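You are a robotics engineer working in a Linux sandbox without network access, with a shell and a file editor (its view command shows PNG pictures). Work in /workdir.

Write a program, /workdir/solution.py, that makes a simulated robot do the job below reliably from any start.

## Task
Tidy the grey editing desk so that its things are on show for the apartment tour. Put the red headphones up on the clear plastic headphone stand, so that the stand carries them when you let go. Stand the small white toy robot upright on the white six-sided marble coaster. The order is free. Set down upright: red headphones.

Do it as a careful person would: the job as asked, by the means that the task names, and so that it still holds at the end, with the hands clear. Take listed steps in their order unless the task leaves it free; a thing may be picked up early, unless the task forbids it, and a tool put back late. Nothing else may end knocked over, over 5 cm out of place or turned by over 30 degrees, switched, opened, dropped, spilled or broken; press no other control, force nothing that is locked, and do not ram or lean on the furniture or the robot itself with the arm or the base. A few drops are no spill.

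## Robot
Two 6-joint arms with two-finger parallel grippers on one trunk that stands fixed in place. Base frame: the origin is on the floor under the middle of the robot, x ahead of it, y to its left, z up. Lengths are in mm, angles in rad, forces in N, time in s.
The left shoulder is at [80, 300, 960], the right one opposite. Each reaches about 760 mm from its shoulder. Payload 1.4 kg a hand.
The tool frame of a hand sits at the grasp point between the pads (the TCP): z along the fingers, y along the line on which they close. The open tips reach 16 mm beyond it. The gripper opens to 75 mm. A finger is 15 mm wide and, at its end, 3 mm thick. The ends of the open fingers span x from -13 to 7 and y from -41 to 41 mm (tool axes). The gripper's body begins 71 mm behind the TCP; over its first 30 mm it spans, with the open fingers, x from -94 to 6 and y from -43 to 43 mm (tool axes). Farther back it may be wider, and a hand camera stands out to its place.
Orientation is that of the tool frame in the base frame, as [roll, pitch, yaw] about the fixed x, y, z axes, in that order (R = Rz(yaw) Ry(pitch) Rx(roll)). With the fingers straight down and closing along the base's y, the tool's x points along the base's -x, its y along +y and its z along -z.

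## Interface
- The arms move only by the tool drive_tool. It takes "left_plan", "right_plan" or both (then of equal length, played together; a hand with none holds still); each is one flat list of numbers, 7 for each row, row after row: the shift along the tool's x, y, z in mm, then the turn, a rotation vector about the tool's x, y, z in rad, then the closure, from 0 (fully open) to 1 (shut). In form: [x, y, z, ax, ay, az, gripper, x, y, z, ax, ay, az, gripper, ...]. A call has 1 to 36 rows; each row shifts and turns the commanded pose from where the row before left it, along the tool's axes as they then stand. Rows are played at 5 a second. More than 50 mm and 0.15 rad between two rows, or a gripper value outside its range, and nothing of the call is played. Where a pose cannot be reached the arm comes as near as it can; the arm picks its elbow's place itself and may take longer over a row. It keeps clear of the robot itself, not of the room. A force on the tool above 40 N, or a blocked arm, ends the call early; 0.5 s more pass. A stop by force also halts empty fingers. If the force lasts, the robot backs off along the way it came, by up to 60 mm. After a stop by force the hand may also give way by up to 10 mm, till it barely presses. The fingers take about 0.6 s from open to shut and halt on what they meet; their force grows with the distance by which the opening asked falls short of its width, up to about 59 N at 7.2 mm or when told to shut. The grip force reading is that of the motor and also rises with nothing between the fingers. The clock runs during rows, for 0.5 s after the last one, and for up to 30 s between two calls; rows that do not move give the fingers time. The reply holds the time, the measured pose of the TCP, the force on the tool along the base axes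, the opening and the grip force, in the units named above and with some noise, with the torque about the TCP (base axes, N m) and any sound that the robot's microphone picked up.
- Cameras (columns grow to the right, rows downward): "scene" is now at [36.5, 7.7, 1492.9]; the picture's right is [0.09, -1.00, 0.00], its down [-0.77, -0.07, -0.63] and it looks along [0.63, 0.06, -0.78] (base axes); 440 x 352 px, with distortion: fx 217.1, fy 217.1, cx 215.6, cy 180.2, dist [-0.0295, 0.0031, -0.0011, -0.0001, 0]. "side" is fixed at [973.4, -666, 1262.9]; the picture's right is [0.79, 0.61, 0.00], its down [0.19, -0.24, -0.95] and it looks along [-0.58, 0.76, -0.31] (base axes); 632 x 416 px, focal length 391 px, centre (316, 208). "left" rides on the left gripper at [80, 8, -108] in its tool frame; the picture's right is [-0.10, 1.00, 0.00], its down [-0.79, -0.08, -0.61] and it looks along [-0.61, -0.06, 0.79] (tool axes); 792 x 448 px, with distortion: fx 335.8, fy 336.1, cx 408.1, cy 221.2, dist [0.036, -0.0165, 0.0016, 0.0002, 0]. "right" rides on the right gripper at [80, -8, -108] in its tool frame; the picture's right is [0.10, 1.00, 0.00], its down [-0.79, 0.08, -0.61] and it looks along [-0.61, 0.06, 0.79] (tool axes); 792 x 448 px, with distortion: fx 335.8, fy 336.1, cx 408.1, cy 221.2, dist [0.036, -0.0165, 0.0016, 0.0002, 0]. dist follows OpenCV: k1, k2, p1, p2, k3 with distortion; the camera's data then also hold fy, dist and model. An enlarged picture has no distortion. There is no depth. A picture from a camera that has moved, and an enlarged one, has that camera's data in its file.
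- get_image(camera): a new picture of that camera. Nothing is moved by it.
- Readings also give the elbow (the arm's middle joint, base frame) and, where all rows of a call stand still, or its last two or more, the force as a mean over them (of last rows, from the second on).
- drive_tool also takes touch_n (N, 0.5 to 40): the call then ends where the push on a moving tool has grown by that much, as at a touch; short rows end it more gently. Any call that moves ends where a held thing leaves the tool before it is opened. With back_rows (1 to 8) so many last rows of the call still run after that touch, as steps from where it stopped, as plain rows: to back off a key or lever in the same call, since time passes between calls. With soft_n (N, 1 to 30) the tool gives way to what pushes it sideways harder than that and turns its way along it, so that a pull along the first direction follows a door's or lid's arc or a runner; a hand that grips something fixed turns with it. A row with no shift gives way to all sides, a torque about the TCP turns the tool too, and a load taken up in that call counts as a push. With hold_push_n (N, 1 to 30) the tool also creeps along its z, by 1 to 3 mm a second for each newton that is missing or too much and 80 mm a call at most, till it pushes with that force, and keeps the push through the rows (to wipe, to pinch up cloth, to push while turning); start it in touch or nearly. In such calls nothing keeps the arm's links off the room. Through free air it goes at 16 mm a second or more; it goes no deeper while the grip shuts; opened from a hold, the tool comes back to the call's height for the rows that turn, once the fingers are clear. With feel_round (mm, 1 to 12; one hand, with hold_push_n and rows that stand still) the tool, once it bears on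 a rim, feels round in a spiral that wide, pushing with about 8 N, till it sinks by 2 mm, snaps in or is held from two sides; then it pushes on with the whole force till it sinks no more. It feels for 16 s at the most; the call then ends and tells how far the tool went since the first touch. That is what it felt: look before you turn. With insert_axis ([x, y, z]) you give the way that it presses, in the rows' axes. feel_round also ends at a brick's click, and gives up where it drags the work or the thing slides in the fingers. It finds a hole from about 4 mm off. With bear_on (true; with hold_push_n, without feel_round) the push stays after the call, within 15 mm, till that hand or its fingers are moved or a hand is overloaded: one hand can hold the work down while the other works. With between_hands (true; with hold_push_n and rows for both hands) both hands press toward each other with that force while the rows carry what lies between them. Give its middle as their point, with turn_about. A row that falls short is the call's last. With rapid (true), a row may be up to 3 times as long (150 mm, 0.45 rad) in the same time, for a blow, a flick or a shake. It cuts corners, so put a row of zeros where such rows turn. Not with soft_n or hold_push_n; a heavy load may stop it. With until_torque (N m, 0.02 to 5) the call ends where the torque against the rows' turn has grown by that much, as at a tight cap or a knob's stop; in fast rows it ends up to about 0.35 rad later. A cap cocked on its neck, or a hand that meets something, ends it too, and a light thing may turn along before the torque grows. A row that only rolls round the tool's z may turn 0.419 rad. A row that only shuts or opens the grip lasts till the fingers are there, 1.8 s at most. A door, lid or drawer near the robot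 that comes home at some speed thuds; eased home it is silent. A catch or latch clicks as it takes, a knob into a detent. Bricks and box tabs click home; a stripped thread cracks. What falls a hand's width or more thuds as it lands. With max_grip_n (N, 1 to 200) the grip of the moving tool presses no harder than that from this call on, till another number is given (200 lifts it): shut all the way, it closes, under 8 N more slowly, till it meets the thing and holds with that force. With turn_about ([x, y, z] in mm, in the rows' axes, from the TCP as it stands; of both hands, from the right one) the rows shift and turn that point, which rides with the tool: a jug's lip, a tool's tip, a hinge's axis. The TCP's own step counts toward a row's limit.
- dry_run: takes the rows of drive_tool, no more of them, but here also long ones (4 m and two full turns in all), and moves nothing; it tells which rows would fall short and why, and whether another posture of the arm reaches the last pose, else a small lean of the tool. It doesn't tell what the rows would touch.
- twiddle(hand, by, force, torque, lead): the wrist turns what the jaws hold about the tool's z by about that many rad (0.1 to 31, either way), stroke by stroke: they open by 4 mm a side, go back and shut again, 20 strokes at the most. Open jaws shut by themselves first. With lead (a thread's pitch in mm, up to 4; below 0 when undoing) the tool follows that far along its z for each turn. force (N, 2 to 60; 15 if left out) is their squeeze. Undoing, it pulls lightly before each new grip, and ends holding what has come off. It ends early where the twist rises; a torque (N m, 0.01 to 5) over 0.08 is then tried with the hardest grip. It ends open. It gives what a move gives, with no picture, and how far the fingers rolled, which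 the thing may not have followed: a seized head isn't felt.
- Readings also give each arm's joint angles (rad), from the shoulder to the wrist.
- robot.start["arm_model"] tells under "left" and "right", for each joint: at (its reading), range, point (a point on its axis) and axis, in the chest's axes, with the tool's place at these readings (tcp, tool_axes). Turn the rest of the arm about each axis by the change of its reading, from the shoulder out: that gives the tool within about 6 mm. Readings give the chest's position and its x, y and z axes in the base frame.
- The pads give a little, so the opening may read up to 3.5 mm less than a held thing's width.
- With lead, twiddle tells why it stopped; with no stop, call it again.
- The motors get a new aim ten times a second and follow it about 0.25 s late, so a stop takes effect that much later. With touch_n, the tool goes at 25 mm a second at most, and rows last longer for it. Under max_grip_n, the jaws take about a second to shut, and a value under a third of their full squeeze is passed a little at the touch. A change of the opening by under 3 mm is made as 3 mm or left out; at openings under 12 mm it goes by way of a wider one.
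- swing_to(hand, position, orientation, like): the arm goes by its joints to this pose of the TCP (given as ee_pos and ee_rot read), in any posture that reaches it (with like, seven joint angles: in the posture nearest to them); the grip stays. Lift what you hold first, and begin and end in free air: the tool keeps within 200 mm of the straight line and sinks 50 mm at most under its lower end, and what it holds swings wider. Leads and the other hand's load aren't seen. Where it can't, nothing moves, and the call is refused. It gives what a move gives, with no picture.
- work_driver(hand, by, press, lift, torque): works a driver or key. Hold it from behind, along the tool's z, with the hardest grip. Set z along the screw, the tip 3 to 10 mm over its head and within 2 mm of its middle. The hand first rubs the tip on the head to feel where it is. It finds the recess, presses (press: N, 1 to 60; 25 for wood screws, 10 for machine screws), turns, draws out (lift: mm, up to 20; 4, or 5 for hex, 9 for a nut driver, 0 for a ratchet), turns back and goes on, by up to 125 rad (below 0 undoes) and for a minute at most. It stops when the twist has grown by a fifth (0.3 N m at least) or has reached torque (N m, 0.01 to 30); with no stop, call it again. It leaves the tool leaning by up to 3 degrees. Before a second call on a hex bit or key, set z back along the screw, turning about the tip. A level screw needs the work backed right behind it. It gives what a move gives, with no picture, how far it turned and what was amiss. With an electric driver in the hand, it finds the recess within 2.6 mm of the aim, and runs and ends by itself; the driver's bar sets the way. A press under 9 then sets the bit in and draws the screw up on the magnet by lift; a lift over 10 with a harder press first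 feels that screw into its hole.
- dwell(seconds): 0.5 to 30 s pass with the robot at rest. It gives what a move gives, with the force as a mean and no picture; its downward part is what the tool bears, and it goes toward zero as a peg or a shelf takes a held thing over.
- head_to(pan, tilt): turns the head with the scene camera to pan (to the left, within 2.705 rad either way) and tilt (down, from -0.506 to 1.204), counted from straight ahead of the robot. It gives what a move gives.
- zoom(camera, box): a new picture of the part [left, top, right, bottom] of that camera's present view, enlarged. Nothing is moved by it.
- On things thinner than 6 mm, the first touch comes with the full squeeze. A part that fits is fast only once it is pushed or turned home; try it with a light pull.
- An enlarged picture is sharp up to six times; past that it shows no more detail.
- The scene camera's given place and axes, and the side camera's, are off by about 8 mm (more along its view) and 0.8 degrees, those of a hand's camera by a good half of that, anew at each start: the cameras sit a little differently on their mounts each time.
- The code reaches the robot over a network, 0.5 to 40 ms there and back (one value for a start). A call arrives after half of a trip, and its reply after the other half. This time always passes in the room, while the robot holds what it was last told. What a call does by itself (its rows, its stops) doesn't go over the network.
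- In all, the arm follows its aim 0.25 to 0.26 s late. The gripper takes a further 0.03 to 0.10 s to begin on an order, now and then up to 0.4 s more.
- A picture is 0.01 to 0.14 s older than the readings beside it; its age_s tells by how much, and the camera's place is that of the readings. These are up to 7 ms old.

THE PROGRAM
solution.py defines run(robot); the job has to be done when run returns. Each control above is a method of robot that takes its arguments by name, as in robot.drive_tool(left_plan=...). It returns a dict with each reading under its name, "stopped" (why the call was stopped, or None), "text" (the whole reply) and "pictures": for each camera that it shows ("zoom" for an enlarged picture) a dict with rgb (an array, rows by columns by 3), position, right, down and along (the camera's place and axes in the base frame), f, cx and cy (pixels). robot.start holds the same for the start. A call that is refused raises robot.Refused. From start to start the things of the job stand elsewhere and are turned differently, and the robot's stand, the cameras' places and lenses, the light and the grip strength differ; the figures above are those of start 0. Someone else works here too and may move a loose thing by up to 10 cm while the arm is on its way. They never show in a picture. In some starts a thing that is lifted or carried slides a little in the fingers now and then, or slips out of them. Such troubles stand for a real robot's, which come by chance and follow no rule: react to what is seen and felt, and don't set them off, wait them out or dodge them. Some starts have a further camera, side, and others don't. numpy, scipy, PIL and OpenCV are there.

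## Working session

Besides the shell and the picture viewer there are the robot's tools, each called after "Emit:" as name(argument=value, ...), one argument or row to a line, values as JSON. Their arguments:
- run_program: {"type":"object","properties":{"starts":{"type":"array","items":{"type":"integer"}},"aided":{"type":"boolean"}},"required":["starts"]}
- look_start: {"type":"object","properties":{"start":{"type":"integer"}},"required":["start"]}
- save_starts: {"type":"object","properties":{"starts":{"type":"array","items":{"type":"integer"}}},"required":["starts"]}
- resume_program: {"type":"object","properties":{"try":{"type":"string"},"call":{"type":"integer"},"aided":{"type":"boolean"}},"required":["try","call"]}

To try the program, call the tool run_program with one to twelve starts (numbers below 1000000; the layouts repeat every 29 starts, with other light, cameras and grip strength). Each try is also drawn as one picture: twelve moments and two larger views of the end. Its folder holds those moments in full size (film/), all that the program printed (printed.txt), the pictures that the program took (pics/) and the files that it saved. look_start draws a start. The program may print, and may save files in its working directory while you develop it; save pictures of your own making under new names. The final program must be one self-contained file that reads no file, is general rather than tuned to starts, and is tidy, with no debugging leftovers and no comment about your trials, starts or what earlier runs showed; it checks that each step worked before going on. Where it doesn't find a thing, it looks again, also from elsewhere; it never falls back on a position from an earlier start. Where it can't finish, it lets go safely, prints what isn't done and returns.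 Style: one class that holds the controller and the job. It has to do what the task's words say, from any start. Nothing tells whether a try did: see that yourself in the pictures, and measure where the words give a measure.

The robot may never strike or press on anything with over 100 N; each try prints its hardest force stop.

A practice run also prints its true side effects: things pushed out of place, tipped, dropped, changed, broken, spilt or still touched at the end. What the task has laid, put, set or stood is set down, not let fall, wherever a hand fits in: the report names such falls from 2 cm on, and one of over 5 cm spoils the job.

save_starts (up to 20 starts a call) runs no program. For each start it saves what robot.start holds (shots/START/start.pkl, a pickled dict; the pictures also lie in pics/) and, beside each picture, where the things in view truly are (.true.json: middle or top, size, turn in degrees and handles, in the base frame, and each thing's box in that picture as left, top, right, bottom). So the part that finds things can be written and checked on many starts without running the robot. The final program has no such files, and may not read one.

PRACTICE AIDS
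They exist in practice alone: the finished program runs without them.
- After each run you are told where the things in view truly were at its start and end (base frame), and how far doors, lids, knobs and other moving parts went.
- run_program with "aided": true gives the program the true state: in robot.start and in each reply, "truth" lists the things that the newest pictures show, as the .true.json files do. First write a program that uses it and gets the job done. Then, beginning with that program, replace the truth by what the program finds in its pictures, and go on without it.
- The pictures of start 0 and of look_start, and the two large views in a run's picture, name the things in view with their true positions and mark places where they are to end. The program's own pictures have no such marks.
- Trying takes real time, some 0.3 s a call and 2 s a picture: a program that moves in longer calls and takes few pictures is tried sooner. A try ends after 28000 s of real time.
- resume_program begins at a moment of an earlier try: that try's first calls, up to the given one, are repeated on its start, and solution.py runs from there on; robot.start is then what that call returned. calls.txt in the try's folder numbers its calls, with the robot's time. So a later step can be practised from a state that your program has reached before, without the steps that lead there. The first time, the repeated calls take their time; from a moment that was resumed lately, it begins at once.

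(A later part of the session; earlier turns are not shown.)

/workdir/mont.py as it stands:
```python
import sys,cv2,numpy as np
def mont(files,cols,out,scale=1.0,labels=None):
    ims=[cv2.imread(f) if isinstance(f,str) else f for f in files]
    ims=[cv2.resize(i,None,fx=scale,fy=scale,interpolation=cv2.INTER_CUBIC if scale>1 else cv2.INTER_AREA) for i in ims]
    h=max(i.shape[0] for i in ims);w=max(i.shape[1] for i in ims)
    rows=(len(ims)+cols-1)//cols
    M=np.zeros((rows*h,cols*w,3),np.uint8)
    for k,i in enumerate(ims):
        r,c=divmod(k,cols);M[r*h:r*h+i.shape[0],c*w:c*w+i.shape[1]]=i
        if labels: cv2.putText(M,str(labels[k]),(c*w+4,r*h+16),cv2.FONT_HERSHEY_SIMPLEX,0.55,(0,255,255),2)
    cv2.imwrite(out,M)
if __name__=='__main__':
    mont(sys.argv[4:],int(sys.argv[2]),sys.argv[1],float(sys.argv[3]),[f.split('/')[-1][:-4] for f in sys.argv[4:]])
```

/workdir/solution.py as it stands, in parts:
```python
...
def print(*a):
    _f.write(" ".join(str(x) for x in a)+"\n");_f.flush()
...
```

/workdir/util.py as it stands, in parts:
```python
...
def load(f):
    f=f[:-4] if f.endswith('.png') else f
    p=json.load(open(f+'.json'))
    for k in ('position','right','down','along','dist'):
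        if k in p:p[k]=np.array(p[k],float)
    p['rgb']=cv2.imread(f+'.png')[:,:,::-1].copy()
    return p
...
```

```bash
cd /workdir && cat dev.py data.py aided_v1.py
```

```text
import numpy as np,cv2,glob,pickle,json,time,os
for _f in sorted(glob.glob('/workdir/src/[a-d]_*.py')): exec(compile(open(_f).read(),_f,'exec'))
from util import load
from data import pictures
from mont import mont
np.set_printoptions(precision=1,suppress=True,linewidth=200)
def V(f):
    p=load(f);v=as_view(p);v['file']=f
    v['bgr']=np.clip(np.exp(np.dstack([v['image'][...,0]-(v['image'][...,1]+v['image'][...,2])/3+k for k in (v['image'][...,2],0,v['image'][...,1])]))-25,0,255).astype(np.uint8)
    return v
def truthT(t,sign=1): return pose(t['centre'],turn(Z,t['yaw'])@turn(X,sign*t['tilt']))
COL=[(255,255,255),(0,255,0),(0,255,0),(0,255,255),(0,255,0),(255,0,255),(0,0,255),(0,128,255),(255,255,0),(255,0,0)]
def draw(v,items,s=2,crop=True,size=None,count=400,gamma=0.8,text=None):
    im=cv2.resize((255*(v['bgr']/255.)**gamma).astype(np.uint8),None,fx=s,fy=s,interpolation=cv2.INTER_CUBIC);allp=[]
    im[cv2.resize(v['open'],None,fx=s,fy=s,interpolation=cv2.INTER_NEAREST)==0,0]=160
    for shape,T in items:
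        pl,n,r=outline(shape,T,v,count);px=(project(v,T,pl)+.5)*s-.5;allp.append(px)
        for q,k in zip(px,r):
            if np.abs(q).max()<1e4:cv2.circle(im,tuple(int(round(x*8)) for x in q),7,COL[k],-1,cv2.LINE_AA,3)
    if crop and allp and len(np.concatenate(allp)):
        q=np.concatenate(allp);c=(q.min(0)+q.max(0))/2;h=(q.max(0)-q.min(0)).max()/2+15*s
        a=np.maximum(c-h,0).astype(int);b=np.maximum(c+h,a+10).astype(int);cr=im[a[1]:b[1],a[0]:b[0]]
        if cr.size:im=cr
    if size:k=size/max(im.shape[:2]);im=cv2.resize(im,None,fx=k,fy=k,interpolation=cv2.INTER_AREA if k<1 else cv2.INTER_CUBIC)
    if text:cv2.putText(im,text,(3,14),0,0.45,(0,0,0),3);cv2.putText(im,text,(3,14),0,0.45,(0,255,255),1)
    return im
def dT(A,B):
    d=difference(A,B);d[3:]=np.degrees(d[3:]);return d
S0=pickle.load(open('/workdir/shots/0/start.pkl','rb'))
arms={h:as_arm(S0['arm_model'][h],pose(S0['chest position']),s) for h,s in(('left',1),('right',-1))}
def cov(v,read,m=3):
    for h in arms:v=covered(v,hand_shape(arms[h],np.array(read[h+'_joint angles'])[JOINTS],read[h+'_finger_gap']),pose(),m)
    return v
def tcp(q,h='right'):return pose(q['read'][h+'_ee_pos'],Rotation.from_euler('xyz',q['read'][h+'_ee_rot']).as_matrix())
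GOOD=['runs/007_start%d'%n for n in(3,5,8,19,22,25,31,47,116)]
import pickle,glob,os,json,numpy as np
from util import load
from scipy.spatial.transform import Rotation as Rot
NAMES={'red headphones':'phones','headphone stand':'stand','marble coaster':'coaster','toy robot':'toy'}
def pictures(d):
    """list of dict(file,call,truth,read) for a dev run with log.pkl"""
    L=pickle.load(open(d+'/log.pkl','rb'));fs=sorted(f for f in glob.glob(d+'/pics/*.png') if not os.path.basename(f).startswith('000'))
    out=[];truth={};read=None;k=0
    for i,(n,kw,r,p) in enumerate(L,1):
        for t in r.get('truth',[]):
            if t['name'] in NAMES: truth[NAMES[t['name']]]=t
        if 'left_ee_pos' in r: read=r
        for cam in p:
            out.append(dict(file=fs[k],call=i,cam=kw.get('camera'),kind=n,truth=dict(truth),read=read));k+=1
    assert k==len(fs),(k,len(fs))
    return out
if __name__=='__main__':
    import sys
    for k,p in enumerate(pictures(sys.argv[1])):
        print(k,p['file'][-13:],p['call'],p['cam'],[(n[:2],[int(x) for x in t['centre']],int(t['yaw']),t['tilt']) for n,t in p['truth'].items() if n in('phones','toy')])
import numpy as np, pickle, time
from scipy.spatial.transform import Rotation as Rot
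np.set_printoptions(precision=1,suppress=True,linewidth=200)
def tool(az,pitch,roll=0):
    az,pitch,roll=np.radians([az,pitch,roll])
    z=np.array([np.cos(az)*np.cos(pitch),np.sin(az)*np.cos(pitch),-np.sin(pitch)]);y=np.array([-np.sin(az),np.cos(az),0])
    return np.c_[np.cross(y,z),y,z]@Rot.from_rotvec([0,0,roll]).as_matrix()
def Rz(a):return Rot.from_euler('z',a,degrees=True).as_matrix()
def Rx(a):return Rot.from_euler('x',a,degrees=True).as_matrix()
_f=open("dev.txt","w")
def print(*a):
    _f.write(" ".join(str(x) for x in a)+"\n");_f.flush()
class Lost(Exception):pass
class J:
    def __init__(s,robot):
        s.r=robot;s.last=robot.start;s.log=[]
        s.cmd={h:s.pose(h) for h in('left','right')};s.g={'left':0,'right':0}
        s.scene=robot.start['pictures']['scene'];s.side=robot.start['pictures'].get('side')
        s.truth={t['name']:t for t in robot.start['truth']}
    def pose(s,h): return np.array(s.last[h+'_ee_pos']),Rot.from_euler('xyz',s.last[h+'_ee_rot']).as_matrix()
    def call(s,name,**k):
        t=time.time();r=getattr(s.r,name)(**k)
        s.log.append((name,k,{a:b for a,b in r.items() if a!='pictures'},list(r.get('pictures',{}))))
        if 'left_ee_pos' in r:s.last=r
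        print(len(s.log),name,'%.1f'%(time.time()-t),list(r.get('pictures',{})),r.get('time_s'),r['stopped'])
        for t in r.get('truth',[]): s.truth[t['name']]=t
        return r
    def move(s,h,p=None,R=None,g=None,v=30,w=0.12,still=0,**k):
        p0,R0=s.cmd[h];p=p0 if p is None else np.array(p,float);R=R0 if R is None else R
        if g is not None:s.g[h]=g
        rv=Rot.from_matrix(R0.T@R).as_rotvec();n=int(max(1,np.ceil(np.linalg.norm(p-p0)/v),np.ceil(np.linalg.norm(rv)/w)))
        rows=[]
        for i in range(n):
            Ri=R0@Rot.from_rotvec(rv*i/n).as_matrix()
            rows+=[*(Ri.T@(p-p0)/n),*(rv/n),s.g[h]]
        rows+=[0,0,0,0,0,0,s.g[h]]*still
        r=s.call('drive_tool',**{h+'_plan':[float(x) for x in rows]},**k)
        s.cmd[h]=(p,R);a,B=s.pose(h)
        extra=[l for l in r['text'].split('\n') if not l.startswith(('left_','right_','chest','head','time','truth','left joints','right joints','stopped'))]
        if extra:print('!!!',extra)
        if r['stopped'] or 'out of reach' in r['text']: s.cmd[h]=(a,B)
        print('   ',h,'cmd',p,'err',a-p,np.degrees(Rot.from_matrix(B@R.T).as_rotvec()),'F',r[h+'_ft_force'],'gap',r[h+'_finger_gap'],r[h+'_grasp_force'])
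        for n in('red headphones','toy robot','headphone stand','marble coaster'):
            t=s.truth[n];print('      ',n,t['centre'],t['yaw'],t['tilt'])
        if s.g[h]==1 and r[h+'_finger_gap']<8: raise Lost(h)
        return r
    def zoom(s,cam,X,rad):
        p=s.scene if cam=='scene' else s.side
        if p is None:return
        d=np.array(X,float)-p['position'];z=d@p['along'];u,v=p['cx']+p['f']*(d@p['right'])/z, p['cy']+p['f']*(d@p['down'])/z
        h=rad*p['f']/z;H,W=p['rgb'].shape[:2]
        return s.call('zoom',camera=cam,box=[int(max(0,u-h)),int(max(0,v-h)),int(min(W,u+h)),int(min(H,v+h))])
    def go(s,h,p,R=None,n=2,tol=2.5,**k):
        p=np.array(p,float);s.move(h,p+(s.cmd[h][0]-s.pose(h)[0])*k.pop('keep',0),R,**k)
        for i in range(n):
            e=p-s.pose(h)[0]
            if np.linalg.norm(e)<tol:break
            s.move(h,s.cmd[h][0]+e)
    def C(s,n):return np.array(s.truth[n]['centre'])
HP,ST,CO,TOY='red headphones','headphone stand','marble coaster','toy robot'
def phones(j):
    C=j.C
    a=np.radians(72)
    y=np.array([np.sin(a),0,-np.cos(a)]);z=np.array([0,-1,0.]);G=np.c_[np.cross(y,z),y,z];g=np.array([-84,0,48.])
    def aim():
        Ro=Rz(j.truth[HP]['yaw'])@Rx(101);return C(HP)+Ro@g,Ro@G
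    gp,Rg=aim()
    j.move('right',gp-Rg[:,2]*140+Rg[:,0]*60,Rg)
    j.call('get_image',camera='right')
    gp,Rg=aim()
    j.move('right',gp-Rg[:,2]*60,Rg)
    j.call('get_image',camera='right')
    while np.linalg.norm(aim()[0]-gp)>5:
        gp,Rg=aim();j.move('right',gp-Rg[:,2]*60,Rg)
    j.go('right',gp,v=15)
    j.move('right',g=1,still=2)
    j.call('get_image',camera='right')
    hp=C(HP);yaw=j.truth[HP]['yaw']
    j.move('right',gp+[0,0,45],v=15)
    def put(c,R,**k): j.move('right',c+R@g+[0,0,15],R@G,**k)
    st=C(ST)
    az=np.degrees(np.arctan2(st[1],st[0]-36))+15;f=Rz(az)[:,0]
    c1=np.array([hp[0]+20,hp[1]-40,870])
    put(c1,Rz(yaw+10)@Rx(55),v=25,w=0.1)
    Rf=Rz(az+90)
    tgt=np.array([st[0],st[1],935])
    put((tgt-f*120+c1)/2+[0,0,25],Rz(az+75)@Rx(15),v=25,w=0.1)
    j.zoom('scene',C(HP),140);j.zoom('side',C(HP),140)
    st=C(ST);tgt=np.array([st[0],st[1],935])
    put(tgt-f*120,Rf,v=25,w=0.1)
    j.move('right',R=Rot.from_matrix(Rf@G@j.pose('right')[1].T).as_matrix()@j.cmd['right'][1])
    j.call('get_image',camera='right')
    j.zoom('scene',(C(HP)+C(ST))/2,200);j.zoom('side',C(HP),140)
    def servo(d,n=2,v=10):
        for i in range(n):
            st=C(ST);e=np.array([st[0],st[1],935])-f*d-C(HP)
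            if np.linalg.norm(e)<2:break
            j.move('right',j.cmd['right'][0]+e,v=v)
    servo(70,3)
    j.zoom('scene',tgt-f*30,170)
    servo(35,1)
    j.zoom('scene',tgt,170)
    servo(0,2)
    j.call('get_image',camera='right')
    j.zoom('scene',tgt,170);j.zoom('side',tgt,170)
    for k in range(6):
        j.move('right',j.cmd['right'][0]-[0,0,7])
    j.zoom('scene',tgt,170)
    j.move('right',g=0.25,still=3)
    j.move('right',j.cmd['right'][0]-f*80,v=15)
    j.move('right',[330,-360,970],tool(-10,50),g=0)
    j.zoom('scene',tgt,170);j.zoom('side',tgt,170)
def toy(j):
    C=j.C
    def aim():
        az=j.truth[TOY]['yaw']+90
        return C(TOY)+[0,0,27]-6*Rz(az)[:,0],tool(az,25),Rz(az)[:,0]
    h,Rt,f=aim()
    j.move('left',h-f*110+[0,0,40],Rt)
    j.call('get_image',camera='left')
    h,Rt,f=aim()
    j.go('left',h-f*50+[0,0,10],Rt,n=1)
    j.call('get_image',camera='left')
    while np.linalg.norm(aim()[0]-h)>5:
        h,Rt,f=aim();j.go('left',h-f*50+[0,0,10],Rt,n=1)
    j.go('left',h,v=10,n=1)
    j.move('left',g=1,max_grip_n=30,still=4)
    j.call('get_image',camera='left')
    j.move('left',j.cmd['left'][0]-f*10+[0,0,50],v=15)
    co=C(CO)
    az=np.degrees(np.arctan2(co[1]-300,co[0]-60));f=Rz(az)[:,0]
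    j.move('left',h+[-120,-100,25],tool(az,25),v=25)
    j.zoom('scene',C(TOY),90)
    co=C(CO)
    t=np.array([co[0],co[1],848])-f*10
    j.move('left',t+[0,0,45]-f*50,v=25)
    j.zoom('scene',co+[0,0,50],120)
    co=C(CO)
    t=np.array([co[0],co[1],848])-f*10
    j.move('left',t+[0,0,25],v=20)
    j.zoom('scene',co+[0,0,50],120)
    for k in range(5):
        j.move('left',j.cmd['left'][0]-[0,0,7])
    j.call('get_image',camera='left')
    j.move('left',g=0,still=3)
    j.move('left',j.cmd['left'][0]-f*70+[0,0,40],v=15)
    j.call('get_image',camera='left')
    j.move('left',[380,200,970],tool(-15,50))
    j.zoom('scene',co+[0,0,50],120)
def run(robot):
    j=J(robot)
    try:
        j.call('head_to',pan=-0.1,tilt=0.85)
        j.move('left',j.cmd['left'][0]+[0,0,50])
        j.move('left',[330,330,980],tool(5,60))
        j.move('right',[330,-360,970],tool(-10,60))
        j.scene=j.call('get_image',camera='scene')['pictures']['scene']
        j.zoom('scene',j.C(HP),170);j.zoom('scene',j.C(ST),200);j.zoom('scene',j.C(TOY),120);j.zoom('scene',j.C(CO),120)
        for step,h in((phones,'right'),(toy,'left')):
            try: step(j)
            except Lost:
                print('LOST',h);j.call('dwell',seconds=2);j.move(h,g=0,still=2)
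                j.move(h,j.cmd[h][0]+[-40,0,60]);j.move(h,[330,360*(1 if h=='left' else -1),980],tool(0,60))
                j.call('get_image',camera='scene');j.zoom('scene',j.C(HP if h=='right' else TOY),150)
    finally:
        pickle.dump(j.log,open('log.pkl','wb'))
```

```bash
cd /workdir && ls runs runs/007_start3 runs/007_start3/film && cat util.py tl.py mont.py && cat runs/007_start3/dev.txt | cut -c1-220 | head -150
```

```text
runs:
003_start0
004_start0
005_start9
006_start13
006_start9
007_start1
007_start10
007_start116
007_start14
007_start19
007_start22
007_start25
007_start3
007_start31
007_start47
007_start5
007_start8
008_start0

runs/007_start3:
calls.txt
dev.txt
film
film.png
log.pkl
pics
printed.txt
solution.py

runs/007_start3/film:
00_0s.png
01_5s.png
02_5s.png
03_16s.png
04_22s.png
05_28s.png
06_34s.png
07_40s.png
08_46s.png
09_59s.png
10_64s.png
11_64s.png
import json,cv2,numpy as np
from scipy.spatial.transform import Rotation as Rot
def load(f):
    f=f[:-4] if f.endswith('.png') else f
    p=json.load(open(f+'.json'))
    for k in ('position','right','down','along','dist'):
        if k in p:p[k]=np.array(p[k],float)
    p['rgb']=cv2.imread(f+'.png')[:,:,::-1].copy()
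    return p
def proj(p,X):
    d=np.atleast_2d(X)-p['position'];z=d@p['along'];x=d@p['right']/z;y=d@p['down']/z
    if 'dist' in p:
        k1,k2,p1,p2,k3=p['dist'];r=x*x+y*y;s=1+k1*r+k2*r*r
        x,y=x*s+2*p1*x*y+p2*(r+2*x*x),y*s+p1*(r+2*y*y)+2*p2*x*y
    return np.c_[p['cx']+p['f']*x,p['cy']+p.get('fy',p['f'])*y]
def ray(p,uv):
    uv=np.atleast_2d(np.array(uv,float))
    K=np.array([[p['f'],0,p['cx']],[0,p.get('fy',p['f']),p['cy']],[0,0,1]])
    n=cv2.undistortPoints(uv[:,None,:],K,p.get('dist',np.zeros(5)))[:,0]
    d=n[:,:1]*p['right']+n[:,1:]*p['down']+p['along']
    return d/np.linalg.norm(d,axis=1)[:,None]
def onz(p,uv,z):
    d=ray(p,uv);return p['position']+d*((z-p['position'][2])/d[:,2:])
def grid(f,out,box=None,s=3,step=20,gamma=1.0):
    im=cv2.imread(f) if isinstance(f,str) else f
    if gamma!=1: im=(255*(im/255.)**gamma).astype(np.uint8)
    if box is None: box=(0,0,im.shape[1],im.shape[0])
    x0,y0,x1,y1=box
    im=cv2.resize(im[y0:y1,x0:x1],None,fx=s,fy=s,interpolation=cv2.INTER_CUBIC)
    for x in range((x0//step+1)*step,x1,step):
        for y in range((y0//step+1)*step,y1,step):
            cv2.circle(im,(int((x-x0+.5)*s),int((y-y0+.5)*s)),1,(0,255,0),-1)
        cv2.putText(im,str(x),(int((x-x0)*s)-12,12),0,0.4,(0,255,255),1)
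    for y in range((y0//step+1)*step,y1,step): cv2.putText(im,str(y),(0,int((y-y0)*s)+4),0,0.4,(0,255,255),1)
    if out: cv2.imwrite(out,im)
    return im
import pickle,sys,numpy as np
def tl(d,a=0,b=999):
    L=pickle.load(open(d+'/log.pkl','rb'));last={}
    for i,(n,k,r,p) in enumerate(L,1):
        if 'time_s' not in r: continue
        h='left' if 'left_plan' in k else 'right'
        s=''
        for t in r.get('truth',[]):
            if t['name'] in('red headphones','toy robot','headphone stand','marble coaster'):
                v=(tuple(int(x) for x in t['centre']),int(t['yaw']),t['tilt'])
                if last.get(t['name'],v)!=v: s+=' %s%s'%(t['name'].split()[-1][:3],v)
                last[t['name']]=v
        ex=[l for l in r['text'].split('\n') if not l.startswith(('left_','right_','chest','head','time','truth','left joints','right joints'))]
        if a<=i<=b: print(i,r['time_s'],h[0],[int(x) for x in r[h+'_ee_pos']],r[h+'_finger_gap'],s,[e[:150] for e in ex] or '')
if __name__=='__main__': tl(sys.argv[1],*map(int,sys.argv[2:]))
import sys,cv2,numpy as np
def mont(files,cols,out,scale=1.0,labels=None):
    ims=[cv2.imread(f) if isinstance(f,str) else f for f in files]
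    ims=[cv2.resize(i,None,fx=scale,fy=scale,interpolation=cv2.INTER_CUBIC if scale>1 else cv2.INTER_AREA) for i in ims]
    h=max(i.shape[0] for i in ims);w=max(i.shape[1] for i in ims)
    rows=(len(ims)+cols-1)//cols
    M=np.zeros((rows*h,cols*w,3),np.uint8)
    for k,i in enumerate(ims):
        r,c=divmod(k,cols);M[r*h:r*h+i.shape[0],c*w:c*w+i.shape[1]]=i
        if labels: cv2.putText(M,str(labels[k]),(c*w+4,r*h+16),cv2.FONT_HERSHEY_SIMPLEX,0.55,(0,255,255),2)
    cv2.imwrite(out,M)
if __name__=='__main__':
    mont(sys.argv[4:],int(sys.argv[2]),sys.argv[1],float(sys.argv[3]),[f.split('/')[-1][:-4] for f in sys.argv[4:]])
1 head_to 2.0 [] 1.1 None
2 drive_tool 1.9 [] 2.0 None
    left cmd [397.2 301.1 936.8] err [-2.1  0.3 -5.4] [ 0.1  0.8 -0. ] F [-2.0, -0.5, -2.7] gap 75.1 0.2
       red headphones [460.0, -7.0, 794.0] 45.0 101
       toy robot [709.0, 136.0, 917.0] -93.0 0
       headphone stand [793.0, -255.0, 880.0] 108.0 0
       marble coaster [599.0, -214.0, 765.0] 138.0 0
3 drive_tool 2.8 [] 3.5 None
    left cmd [330. 330. 980.] err [ 0.8 -1.   0.3] [0.2 0.3 0.1] F [4.1, -1.0, 2.9] gap 75.1 0.1
       red headphones [460.0, -7.0, 794.0] 45.0 101
       toy robot [709.0, 136.0, 917.0] -93.0 0
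       headphone stand [793.0, -255.0, 880.0] 108.0 0
       marble coaster [599.0, -214.0, 765.0] 138.0 0
4 drive_tool 3.0 [] 5.0 None
    right cmd [ 330. -360.  970.] err [0.  1.1 0.5] [-0.1  0.7  0.3] F [2.4, 0.5, 2.3] gap 75.1 0.1
       red headphones [460.0, -7.0, 794.0] 45.0 101
       toy robot [709.0, 136.0, 917.0] -93.0 0
       headphone stand [793.0, -255.0, 880.0] 108.0 0
       marble coaster [599.0, -214.0, 765.0] 138.0 0
5 get_image 1.7 ['scene'] None None
6 zoom 2.8 ['zoom'] None None
7 zoom 0.8 ['zoom'] None None
8 zoom 2.8 ['zoom'] None None
9 zoom 0.7 ['zoom'] None None
10 drive_tool 4.6 [] 7.6 None
    right cmd [400.1 -92.1 933.2] err [ 1.2 -2.5  1.6] [ 0.1 -0.7  0.1] F [-10.1, -5.3, -2.5] gap 75.1 0.0
       red headphones [460.0, -7.0, 794.0] 45.0 101
       toy robot [709.0, 136.0, 917.0] -93.0 0
       headphone stand [793.0, -255.0, 880.0] 108.0 0
       marble coaster [599.0, -214.0, 765.0] 138.0 0
11 get_image 4.8 ['right'] None None
12 drive_tool 2.8 [] 8.9 None
    right cmd [ 442.  -107.8  843.7] err [-1.8  1.   3.5] [-0.   0.  -0.1] F [-9.4, -1.9, -0.8] gap 75.1 0.2
       red headphones [460.0, -7.0, 794.0] 45.0 101
       toy robot [709.0, 136.0, 917.0] -93.0 0
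       headphone stand [793.0, -255.0, 880.0] 108.0 0
       marble coaster [599.0, -214.0, 765.0] 138.0 0
13 get_image 1.9 ['right'] None None
14 drive_tool 2.8 [] 10.3 None
    right cmd [433.9 -99.7 784.8] err [ 3.5 -0.9  6.4] [ 0.2 -0.7  0.2] F [0.8, -1.0, 2.1] gap 75.1 0.1
       red headphones [460.0, -7.0, 794.0] 45.0 101
       toy robot [709.0, 136.0, 917.0] -93.0 0
       headphone stand [793.0, -255.0, 880.0] 108.0 0
       marble coaster [599.0, -214.0, 765.0] 138.0 0
15 drive_tool 2.1 [] 11.0 None
    right cmd [430.4 -98.8 778.5] err [ 2.8 -0.8  5.4] [ 0.2 -0.7  0.1] F [1.2, -0.2, 0.5] gap 75.1 0.1
       red headphones [460.0, -7.0, 794.0] 45.0 101
       toy robot [709.0, 136.0, 917.0] -93.0 0
       headphone stand [793.0, -255.0, 880.0] 108.0 0
       marble coaster [599.0, -214.0, 765.0] 138.0 0
16 drive_tool 3.0 [] 12.5 None
    right cmd [430.4 -98.8 778.5] err [1.7 0.9 4.6] [ 0.6 -0.6  0.3] F [-1.7, -1.7, 1.1] gap 30.7 49.9
       red headphones [460.0, -9.0, 794.0] 44.0 101
       toy robot [709.0, 136.0, 917.0] -93.0 0
       headphone stand [793.0, -255.0, 880.0] 108.0 0
       marble coaster [599.0, -214.0, 765.0] 138.0 0
17 get_image 1.9 ['right'] None None
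18 drive_tool 2.6 [] 13.8 None
    right cmd [433.9 -99.7 829.8] err [ -4.3  -6.9 -17.2] [-2.3  1.2  0.1] F [-2.2, 0.5, -5.7] gap 30.7 50.5
       red headphones [457.0, -16.0, 816.0] 44.0 100
       toy robot [709.0, 136.0, 917.0] -93.0 0
       headphone stand [793.0, -255.0, 880.0] 108.0 0
       marble coaster [599.0, -214.0, 765.0] 138.0 0
19 drive_tool 4.6 [] 16.1 None
    right cmd [ 462.4 -140.1  912.5] err [ -5.4  -5.  -12.1] [-1.7  2.4 -0.2] F [8.3, 5.6, -2.0] gap 30.7 50.8
       red headphones [473.0, -58.0, 870.0] 53.0 56
       toy robot [709.0, 136.0, 917.0] -93.0 0
       headphone stand [793.0, -255.0, 880.0] 108.0 0
       marble coaster [599.0, -214.0, 765.0] 138.0 0
20 drive_tool 4.9 [] 18.2 None
    right cmd [ 561.6 -231.8  988.9] err [ -6.4  -1.2 -23. ] [-2.1  4.7  0.1] F [4.5, 2.6, -1.0] gap 30.7 50.3
       red headphones [560.0, -149.0, 909.0] 72.0 22
       toy robot [709.0, 136.0, 917.0] -93.0 0
       headphone stand [793.0, -255.0, 880.0] 108.0 0
       marble coaster [599.0, -214.0, 765.0] 138.0 0
21 zoom 1.3 ['zoom'] None None
22 zoom 2.9 ['zoom'] None None
23 drive_tool 3.4 [] 20.0 None
    right cmd [ 667.9 -331.3  998. ] err [ -8.8  -0.7 -27.4] [-0.8  5.4 -0.3] F [-4.1, 1.5, -1.0] gap 30.7 50.1
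       red headphones [657.0, -244.0, 910.0] 86.0 10
       toy robot [709.0, 136.0, 917.0] -93.0 0
       headphone stand [793.0, -255.0, 880.0] 108.0 0
       marble coaster [599.0, -214.0, 765.0] 138.0 0
24 drive_tool 1.2 [] 20.7 None
    right cmd [ 667.9 -331.3  998. ] err [ -3.3   0.6 -19.2] [-1.   4.7 -0.2] F [0.9, 0.3, 0.5] gap 30.7 50.1
       red headphones [668.0, -242.0, 919.0] 87.0 4
       toy robot [709.0, 136.0, 917.0] -93.0 0
       headphone stand [793.0, -255.0, 880.0] 108.0 0
       marble coaster [599.0, -214.0, 765.0] 138.0 0
25 get_image 3.0 ['right'] None None
26 zoom 1.3 ['zoom'] None None
27 zoom 1.3 ['zoom'] None None
28 drive_tool 3.0 [] 22.4 None
    right cmd [ 723.1 -339.8 1014. ] err [ -6.5   0.6 -25.8] [-1.   4.7 -0.5] F [-10.2, 0.4, -1.5] gap 30.7 49.5
       red headphones [721.0, -250.0, 927.0] 87.0 4
       toy robot [709.0, 136.0, 917.0] -93.0 0
       headphone stand [793.0, -255.0, 880.0] 108.0 0
       marble coaster [599.0, -214.0, 765.0] 138.0 0
29 drive_tool 2.1 [] 23.1 None
    right cmd [ 725.2 -340.4 1022. ] err [ -5.4   1.  -29.3] [-1.   5.1 -0.4] F [-9.7, 0.1, -2.0] gap 30.7 50.2
       red headphones [724.0, -250.0, 932.0] 87.0 4
       toy robot [709.0, 136.0, 917.0] -93.0 0
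       headphone stand [793.0, -255.0, 880.0] 108.0 0
       marble coaster [599.0, -214.0, 765.0] 138.0 0
30 drive_tool 1.3 [] 23.9 None
    right cmd [ 724.4 -341.  1025. ] err [ -4.6   0.6 -32.3] [-1.   5.3 -0.4] F [-3.8, 0.4, -2.8] gap 30.7 49.8
       red headphones [724.0, -251.0, 931.0] 87.0 4
       toy robot [709.0, 136.0, 917.0] -93.0 0
       headphone stand [793.0, -255.0, 880.0] 108.0 0
       marble coaster [599.0, -214.0, 765.0] 138.0 0
31 zoom 1.1 ['zoom'] None None
32 drive_tool 2.3 [] 25.2 None
    right cmd [ 758.4 -342.8 1029. ] err [ -4.9   0.9 -28.3] [-0.9  4.9 -0.4] F [-11.6, 0.6, -2.1] gap 30.7 50.1
       red headphones [758.0, -252.0, 939.0] 87.0 4
       toy robot [709.0, 136.0, 917.0] -93.0 0
       headphone stand [793.0, -255.0, 880.0] 108.0 0
       marble coaster [599.0, -214.0, 765.0] 138.0 0
33 zoom 1.4 ['zoom'] None None
34 drive_tool 2.8 [] 26.6 None
    right cmd [ 793.4 -345.8 1025. ] err [ -5.2   0.5 -28.9] [-1.   4.9 -0.5] F [-17.1, 1.7, -1.2] gap 30.7 50.1
       red headphones [793.0, -255.0, 934.0] 87.0 4
       toy robot [709.0, 136.0, 917.0] -93.0 0
       headphone stand [794.0, -254.0, 880.0] 108.0 0
       marble coaster [599.0, -214.0, 765.0] 138.0 0
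35 get_image 2.4 ['right'] None None
36 zoom 1.0 ['zoom'] None None
37 zoom 2.9 ['zoom'] None None
38 drive_tool 1.4 [] 27.3 None
    right cmd [ 793.4 -345.8 1018. ] err [ -4.3   0.4 -28.6] [-1.   5.3 -0.4] F [-5.8, 0.8, -0.4] gap 30.7 49.8
       red headphones [793.0, -255.0, 927.0] 87.0 5
       toy robot [709.0, 136.0, 917.0] -93.0 0
       headphone stand [794.0, -254.0, 880.0] 108.0 0
       marble coaster [599.0, -214.0, 765.0] 138.0 0
39 drive_tool 1.4 [] 28.1 None
    right cmd [ 793.4 -345.8 1011. ] err [ -3.3   0.  -25.4] [-1.   5.2 -0.5] F [7.3, 0.2, -1.1] gap 30.7 50.0
       red headphones [794.0, -255.0, 923.0] 87.0 5
       toy robot [709.0, 136.0, 917.0] -93.0 0
       headphone stand [794.0, -254.0, 880.0] 108.0 0
       marble coaster [599.0, -214.0, 765.0] 138.0 0
40 drive_tool 2.6 [] 28.9 None
    right cmd [ 793.4 -345.8 1004. ] err [ -2.6   0.2 -21.8] [-1.   4.7 -0.3] F [5.8, 0.7, 0.0] gap 30.7 50.2
       red headphones [795.0, -255.0, 920.0] 87.0 4
       toy robot [709.0, 136.0, 917.0] -93.0 0
       headphone stand [794.0, -254.0, 880.0] 108.0 0
       marble coaster [599.0, -214.0, 765.0] 138.0 0
41 drive_tool 1.5 [] 29.6 None
    right cmd [ 793.4 -345.8  997. ] err [ -2.6   0.4 -21.7] [-1.1  4.7 -0.2] F [0.8, 0.9, -0.7] gap 30.7 49.7
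       red headphones [795.0, -255.0, 913.0] 87.0 4
       toy robot [709.0, 136.0, 917.0] -93.0 0
       headphone stand [794.0, -254.0, 880.0] 107.0 0
```

View /workdir/start0/pics/000_side.png

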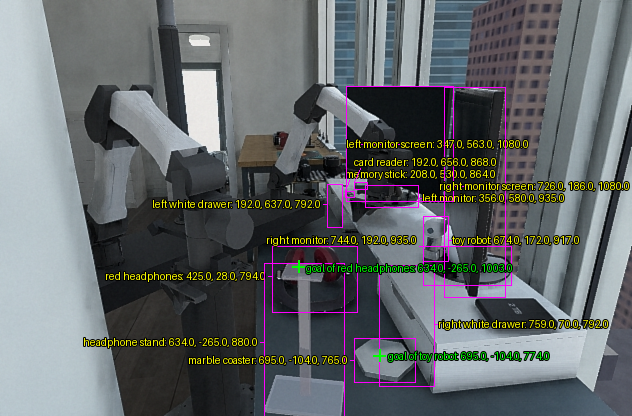

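```bash
cd /workdir && cat > lay.py <<'E'
import json,glob,numpy as np
N={'red headphones':'hp','headphone stand':'st','marble coaster':'co','toy robot':'toy','right monitor screen':'scr'}
for s in range(29):
    T={}
    for f in glob.glob(f'shots/{s}/pics/*.true.json'):
        d=json.load(open(f));d=d if isinstance(d,list) else d.get('things',d)
        for t in d:
            if t['name'] in N:T[N[t['name']]]=t
    print(s,*['%s %s %d'%(k,[int(x) for x in T[k]['centre'][:2]],T[k]['yaw']) for k in N.values() if k in T],len(glob.glob(f'shots/{s}/pics/*.png')))
print(T['hp'])
E
python lay.py; cat runs/007_start3/printed.txt | head -30; python -c "
import pickle;S=pickle.load(open('shots/0/start.pkl','rb'));print(S.keys());print(S['arm_model']['right']['range']);print({k:(v if k!='rgb' else v.shape) for k,v in S['pictures']['scene'].items()})"
```

```text
dict_keys(['stopped', 'text', 'time_s', 'left_ee_pos', 'left_ee_rot', 'left_ft_force', 'left_moment', 'left_finger_gap', 'left_grasp_force', 'left_joint angles', 'left_elbow', 'right_ee_pos', 'right_ee_rot', 'right_ft_force', 'right_moment', 'right_finger_gap', 'right_grasp_force', 'right_joint angles', 'right_elbow', 'chest position', 'chest axes', 'head pan, tilt', 'pictures', 'arm_model'])
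[[-2.58309, 3.01942], [-1.53589, 2.05949], [0.0, 0.0], [0.03491, 3.05433], [-1.53589, 1.53589], [0.03491, 3.10669], [-2.05949, 2.05949]]
{'position': array([  36.5,    7.7, 1492.9]), 'right': array([ 0.0932, -0.9956,  0.    ]), 'down': array([-0.7722, -0.0723, -0.6312]), 'along': array([ 0.6285,  0.0588, -0.7756]), 'f': 217.1, 'cx': 215.6, 'cy': 180.2, 'fy': 217.1, 'dist': array([-0.0295,  0.0031, -0.0011, -0.0001,  0.    ]), 'model': 'radial', 'age_s': 0.043, 'rgb': (352, 440, 3)}Traceback (most recent call last):
  File "/workdir/lay.py", line 9, in <module>
    print(s,*['%s %s %d'%(k,[int(x) for x in T[k]['centre'][:2]],T[k]['yaw']) for k in N.values() if k in T],len(glob.glob(f'shots/{s}/pics/*.png')))
                                                                 ~~~~^^^^^^^
KeyError: 'yaw'
```

View /workdir/runs/007_start3/film.png

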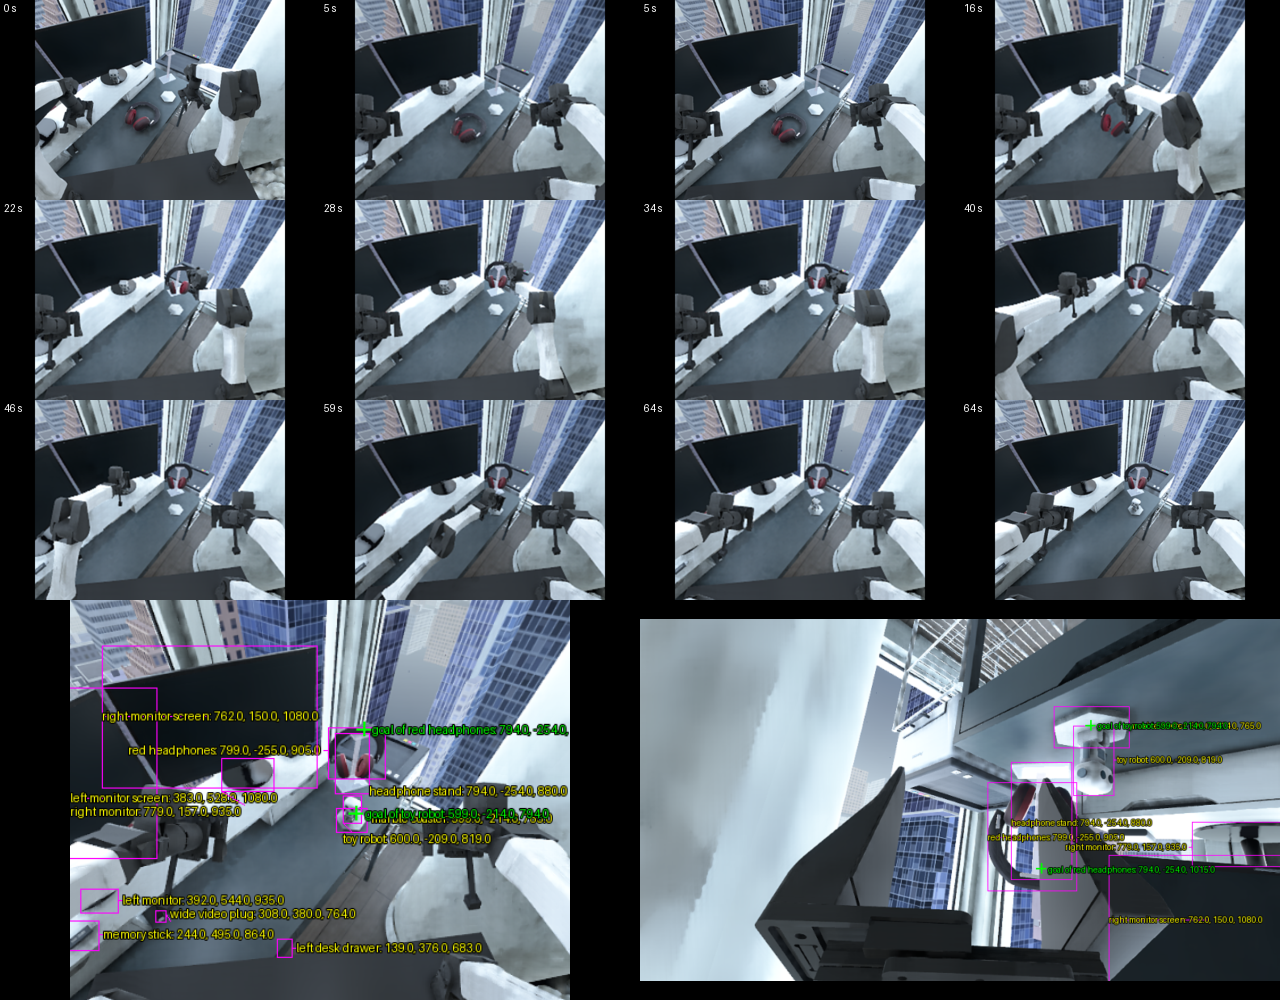

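```bash
cd /workdir && python - <<'E'
import json,glob
d=json.load(open(glob.glob('shots/0/pics/*scene.true.json')[0]));print(d if not isinstance(d,list) else d[:2])
E
sed -i "s/T\[k\]\['yaw'\]/T[k].get('yaw',T[k].get('turn',0))/; s/T\[k\]\['centre'\]/T[k].get('centre',T[k].get('top'))/" lay.py; python lay.py; cat runs/007_start3/calls.txt | head -5; cat runs/007_start3/printed.txt | head
```

```text
{'time_s': 0.0, 'things': [{'name': 'red headphones', 'centre': [425.0, 28.0, 794.0], 'size': [198.0, 89.0, 218.0], 'yaw': 45.0, 'tilt': 101, 'foot_top_z': [730.0, 858.0], 'box': [185, 196, 248, 248]}, {'name': 'headphone stand', 'centre': [634.0, -265.0, 880.0], 'size': [124.0, 80.0, 240.0], 'yaw': -151.0, 'tilt': 0, 'foot_top_z': [760.0, 1000.0], 'box': [274, 137, 317, 200]}, {'name': 'toy robot', 'centre': [674.0, 172.0, 917.0], 'size': [66.0, 42.0, 96.0], 'yaw': -93.0, 'tilt': 0, 'foot_top_z': [869.0, 965.0], 'box': [176, 134, 193, 158]}, {'name': 'marble coaster', 'centre': [695.0, -104.0, 765.0], 'size': [115.0, 100.0, 11.0], 'yaw': 142.0, 'tilt': 0, 'foot_top_z': [760.0, 771.0], 'box': [238, 162, 264, 182]}, {'name': 'wide video plug', 'centre': [273.0, 416.0, 764.0], 'size': [31.0, 18.0, 8.0], 'yaw': -148.0, 'tilt': 0, 'foot_top_z': [760.0, 768.0], 'box': [96, 249, 103, 260]}, {'name': 'left monitor', 'centre': [356.0, 580.0, 935.0], 'size': [192.0, 192.0, 151.0], 'yaw': -26.0, 'tilt': 0, 'foot_top_z': [860.0, 1011.0], 'box': [74, 199, 82, 222]}, {'name': 'memory stick', 'centre': [208.0, 530.0, 864.0], 'size': [63.0, 22.0, 8.0], 'yaw': -41.0, 'tilt': 0, 'foot_top_z': [860.0, 868.0], 'box': [27, 258, 38, 269]}, {'name': 'left monitor screen', 'centre': [347.0, 563.0, 1080.0], 'handles': [[345.0, 556.0, 1248.0]], 'moves': 'turns', 'axis': [-0.9, 0.44, 0.0], 'pivot':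 [359.0, 584.0, 1020.0], 'now': -0.0, 'shut_open': [-2.0, 18.0], 'box': [-13, 64, 108, 256]}, {'name': 'right desk drawer', 'centre': [560.0, -45.0, 683.0], 'handles': [[432.0, -172.0, 715.0]], 'moves': 'slides', 'axis': [-0.71, -0.71, 0.0], 'now': 0.0, 'shut_open': [0.0, 180.0], 'box': [205, 197, 313, 294]}, {'name': 'right monitor', 'centre': [744.0, 192.0, 935.0], 'size': [192.0, 192.0, 151.0], 'yaw': -66.0, 'tilt': 0, 'foot_top_z': [860.0, 1011.0], 'box': [163, 134, 207, 161]}, {'name': 'right monitor screen', 'centre': [726.0, 186.0, 1080.0], 'handles': [[720.0, 182.0, 1248.0]], 'moves': 'turns', 'axis': [-0.41, 0.91, 0.0], 'pivot': [748.0, 194.0, 1020.0], 'now': -0.0, 'shut_open': [-2.0, 18.0], 'box': [72, 37, 258, 147]}, {'name': 'left white drawer', 'centre': [192.0, 637.0, 792.0], 'handles': [[120.0, 564.0, 824.0]], 'moves': 'slides', 'axis': [-0.71, -0.71, 0.0], 'now': 0.0, 'shut_open': [0.0, 180.0], 'box': [-13, 257, 89, 332]}, {'name': 'card reader', 'centre': [192.0, 656.0, 868.0], 'size': [52.0, 72.0, 16.0], 'yaw': -57.0, 'tilt': 0, 'foot_top_z': [860.0, 876.0], 'box': [-13, 244, 9, 275]}, {'name': 'plug adapter', 'centre': [122.0, 631.0, 863.0], 'size': [29.0, 16.0, 7.0], 'yaw': -20.0, 'tilt': 0, 'foot_top_z': [860.0, 867.0], 'box': [-12, 281, -6, 290]}, {'name': 'right white drawer', 'centre': [759.0, 70.0, 792.0], 'handles': [[687.0, -2.0, 824.0]], 'moves': 'slides', 'axis': [-0.71, -0.71, 0.0], 'now': 0.0, 'shut_open': [0.0, 180.0], 'box': [200, 144, 256, 191]}]}
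0 hp [425, 28] 45 st [634, -265] -151 co [695, -104] 142 toy [674, 172] -93 scr [726, 186] 0 4
1 hp [460, 63] 45 st [660, -215] -68 co [566, -80] 61 toy [709, 207] -93 scr [762, 221] 0 4
2 hp [425, 28] 45 st [751, -223] -1 co [648, -78] 26 toy [674, 172] -93 scr [726, 186] 0 4
3 hp [460, -7] 45 st [793, -255] 108 co [599, -214] 138 toy [709, 136] -93 scr [762, 150] 0 4
4 hp [460, 63] 45 st [676, -272] 105 co [655, -56] -74 toy [709, 207] -93 scr [762, 221] 0 4
5 hp [495, 28] 45 st [792, -249] 131 co [622, -130] 119 toy [745, 172] -93 4
6 hp [425, 28] 45 st [690, -279] -18 co [643, -89] 140 toy [674, 172] -93 scr [726, 186] 0 4
7 hp [425, 28] 45 st [734, -180] -131 co [571, -121] -101 toy [674, 172] -93 scr [726, 186] 0 4
8 hp [425, 28] 45 st [643, -308] -38 co [619, -76] 152 toy [674, 172] -93 scr [726, 186] 0 4
9 hp [425, 28] 45 st [721, -250] 62 co [584, -122] 136 toy [674, 172] -93 scr [726, 186] 0 4
10 hp [425, 28] 45 st [740, -257] -121 co [536, -134] 176 toy [674, 172] -93 scr [726, 186] 0 4
11 hp [460, 63] 45 st [744, -250] 101 co [619, -107] -34 toy [709, 207] -93 scr [762, 221] 0 4
12 hp [425, 28] 45 st [757, -217] -36 co [571, -125] -7 toy [674, 172] -93 scr [726, 186] 0 4
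13 hp [425, 28] 45 st [711, -250] 104 co [624, -105] 52 toy [674, 172] -93 scr [726, 186] 0 4
14 hp [425, 28] 45 st [618, -242] -24 co [673, -92] -12 toy [674, 172] -93 scr [726, 186] 0 4
15 hp [460, 63] 45 st [733, -235] 45 co [652, -95] -134 toy [709, 207] -93 scr [762, 221] 0 4
16 hp [425, 28] 45 st [754, -190] 141 co [626, -66] -58 toy [674, 172] -93 scr [726, 186] 0 4
17 hp [460, -7] 45 st [754, -236] 27 co [581, -183] 127 toy [709, 136] -93 4
18 hp [425, 28] 45 st [692, -216] -22 co [588, -102] -127 toy [674, 172] -93 scr [726, 186] 0 4
19 hp [460, -7] 45 st [757, -323] 64 co [694, -150] 177 toy [709, 136] -93 scr [762, 150] 0 4
20 hp [460, -7] 45 st [797, -272] -171 co [640, -185] 124 toy [709, 136] -93 scr [762, 150] 0 4
21 hp [460, -7] 45 st [717, -287] 172 co [581, -151] -107 toy [709, 136] -93 scr [762, 150] 0 4
22 hp [495, 28] 45 st [742, -312] -89 co [670, -122] -74 toy [745, 172] -93 4
23 hp [460, 63] 45 st [720, -284] 45 co [676, -27] 159 toy [709, 207] -93 scr [762, 221] 0 4
24 hp [460, 63] 45 st [730, -194] -11 co [668, -46] -43 toy [709, 207] -93 scr [762, 221] 0 4
25 hp [460, -7] 45 st [809, -249] -12 co [582, -177] -23 toy [709, 136] -93 scr [762, 150] 0 4
26 hp [425, 28] 45 st [664, -298] 111 co [594, -147] 35 toy [674, 172] -93 scr [726, 186] 0 4
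27 hp [425, 28] 45 st [802, -187] -146 co [574, -153] -19 toy [674, 172] -93 scr [726, 186] 0 4
28 hp [425, 28] 45 st [804, -211] -114 co [599, -141] 51 toy [674, 172] -93 scr [726, 186] 0 4
{'name': 'red headphones', 'centre': [425.0, 28.0, 794.0], 'size': [198.0, 89.0, 218.0], 'yaw': 45.0, 'tilt': 101, 'foot_top_z': [730.0, 858.0], 'box': [-7, 73, 186, 318]}
1 1.1 s head_to
2 2.0 s drive_tool
3 3.5 s drive_tool
4 5.0 s drive_tool
5 5.0 s get_image
```

```bash
cd /workdir && grep -h -B1 -A2 '!!!' runs/*/dev.txt | cut -c1-330 | head -60; python - <<'E'
import cv2,glob,json
for f in sorted(glob.glob('/workdir/runs/007_start3/pics/*.png'))[:12]:
    print(f[-16:],cv2.imread(f).shape,json.load(open(f[:-4]+'.json'))['f'])
import pickle
L=pickle.load(open('/workdir/runs/007_start3/log.pkl','rb'))
print([k['box'] for n,k,r,p in L if n=='zoom'][:8])
E
```

```text
48 drive_tool 4.5 [] 40.2 None
!!! ['heard: thud, thud, thud']
    right cmd [ 330. -360.  970.] err [12.4 17.   0.8] [ 1.  -2.4  6.6] F [6.8, 6.0, -1.5] gap 73.9 0.1
       red headphones [491.0, -199.0, 38.0] 24.0 100
--
64 drive_tool 3.1 [] 54.1 None
!!! ['left hand out of reach, approached as far as the arm can: row 3 (row 3: the arm is stretched; short by 12.0 mm and 0.0 rad)']
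    left cmd [686.6 -98.6 873. ] err [-7.9  6.4  8.6] [-0.1 -0.5 -0.2] F [-3.3, 2.7, 1.6] gap 52.5 28.8
       red headphones [644.0, -263.0, 904.0] 83.0 0
--
46 drive_tool 2.9 [] 34.5 None
!!! ["right hand out of reach, approached as far as the arm can: row 1 (row 1: the arm can't take that pose from this posture; short by 0.0 mm and 0.052 rad)"]
    right cmd [ 758.3 -406.   960. ] err [ -2.8  -6.2 -11.4] [-1.1  3.2 -0.9] F [0.4, -1.4, -0.4] gap 55.9 0.1
       red headphones [760.0, -323.0, 905.0] 76.0 2
--
65 drive_tool 1.5 [] 54.8 None
!!! ['left hand out of reach, approached as far as the arm can: row 1 (row 1: the arm is stretched; short by 3.0 mm and 0.0 rad)']
    left cmd [ 685.8 -144.2  873. ] err [-34.7  24.2  -2.7] [ 1.5  2.  -0.1] F [0.1, 1.5, -1.3] gap 53.3 27.4
       red headphones [760.0, -323.0, 905.0] 76.0 2
--
10 drive_tool 4.7 [] 7.8 None
!!! ['right hand out of reach, approached as far as the arm can: row 11 (row 11: joint 4 at its end (1 is at the shoulder); short by 11.0 mm and 0.017 rad)']
    right cmd [435.1 -57.1 933.2] err [ -1.4 -11.2   5. ] [-0.3 -2.4  0.3] F [-8.7, -3.4, -1.3] gap 74.9 0.2
       red headphones [495.0, 28.0, 794.0] 45.0 101
--
10 drive_tool 4.7 [] 8.4 None
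!!! ['right hand out of reach, approached as far as the arm can: row 11 (row 11: joint 4 at its end (1 is at the shoulder); short by 11.0 mm and 0.035 rad)']
    right cmd [435.1 -57.1 933.2] err [ 2.1 -9.8  2.6] [-0.1 -3.4  0.6] F [-13.1, -6.4, -4.0] gap 75.2 0.1
       red headphones [495.0, 28.0, 794.0] 45.0 101
ics/000_left.png (448, 792, 3) 335.8
cs/000_right.png (448, 792, 3) 335.8
cs/000_scene.png (352, 440, 3) 220.4
ics/000_side.png (416, 632, 3) 454.0
cs/006_scene.png (352, 440, 3) 220.4
ics/007_zoom.png (351, 440, 3) 816.6
ics/008_zoom.png (351, 440, 3) 843.3
ics/009_zoom.png (351, 440, 3) 1259.7
ics/010_zoom.png (351, 440, 3) 1352.0
cs/012_right.png (448, 792, 3) 335.8
cs/014_right.png (448, 792, 3) 335.8
cs/019_right.png (448, 792, 3) 335.8
[[157, 173, 250, 267], [209, 94, 299, 185], [131, 121, 192, 182], [222, 162, 279, 219], [201, 137, 279, 215], [198, 195, 349, 345], [208, 97, 304, 193], [202, 217, 381, 395]]
```

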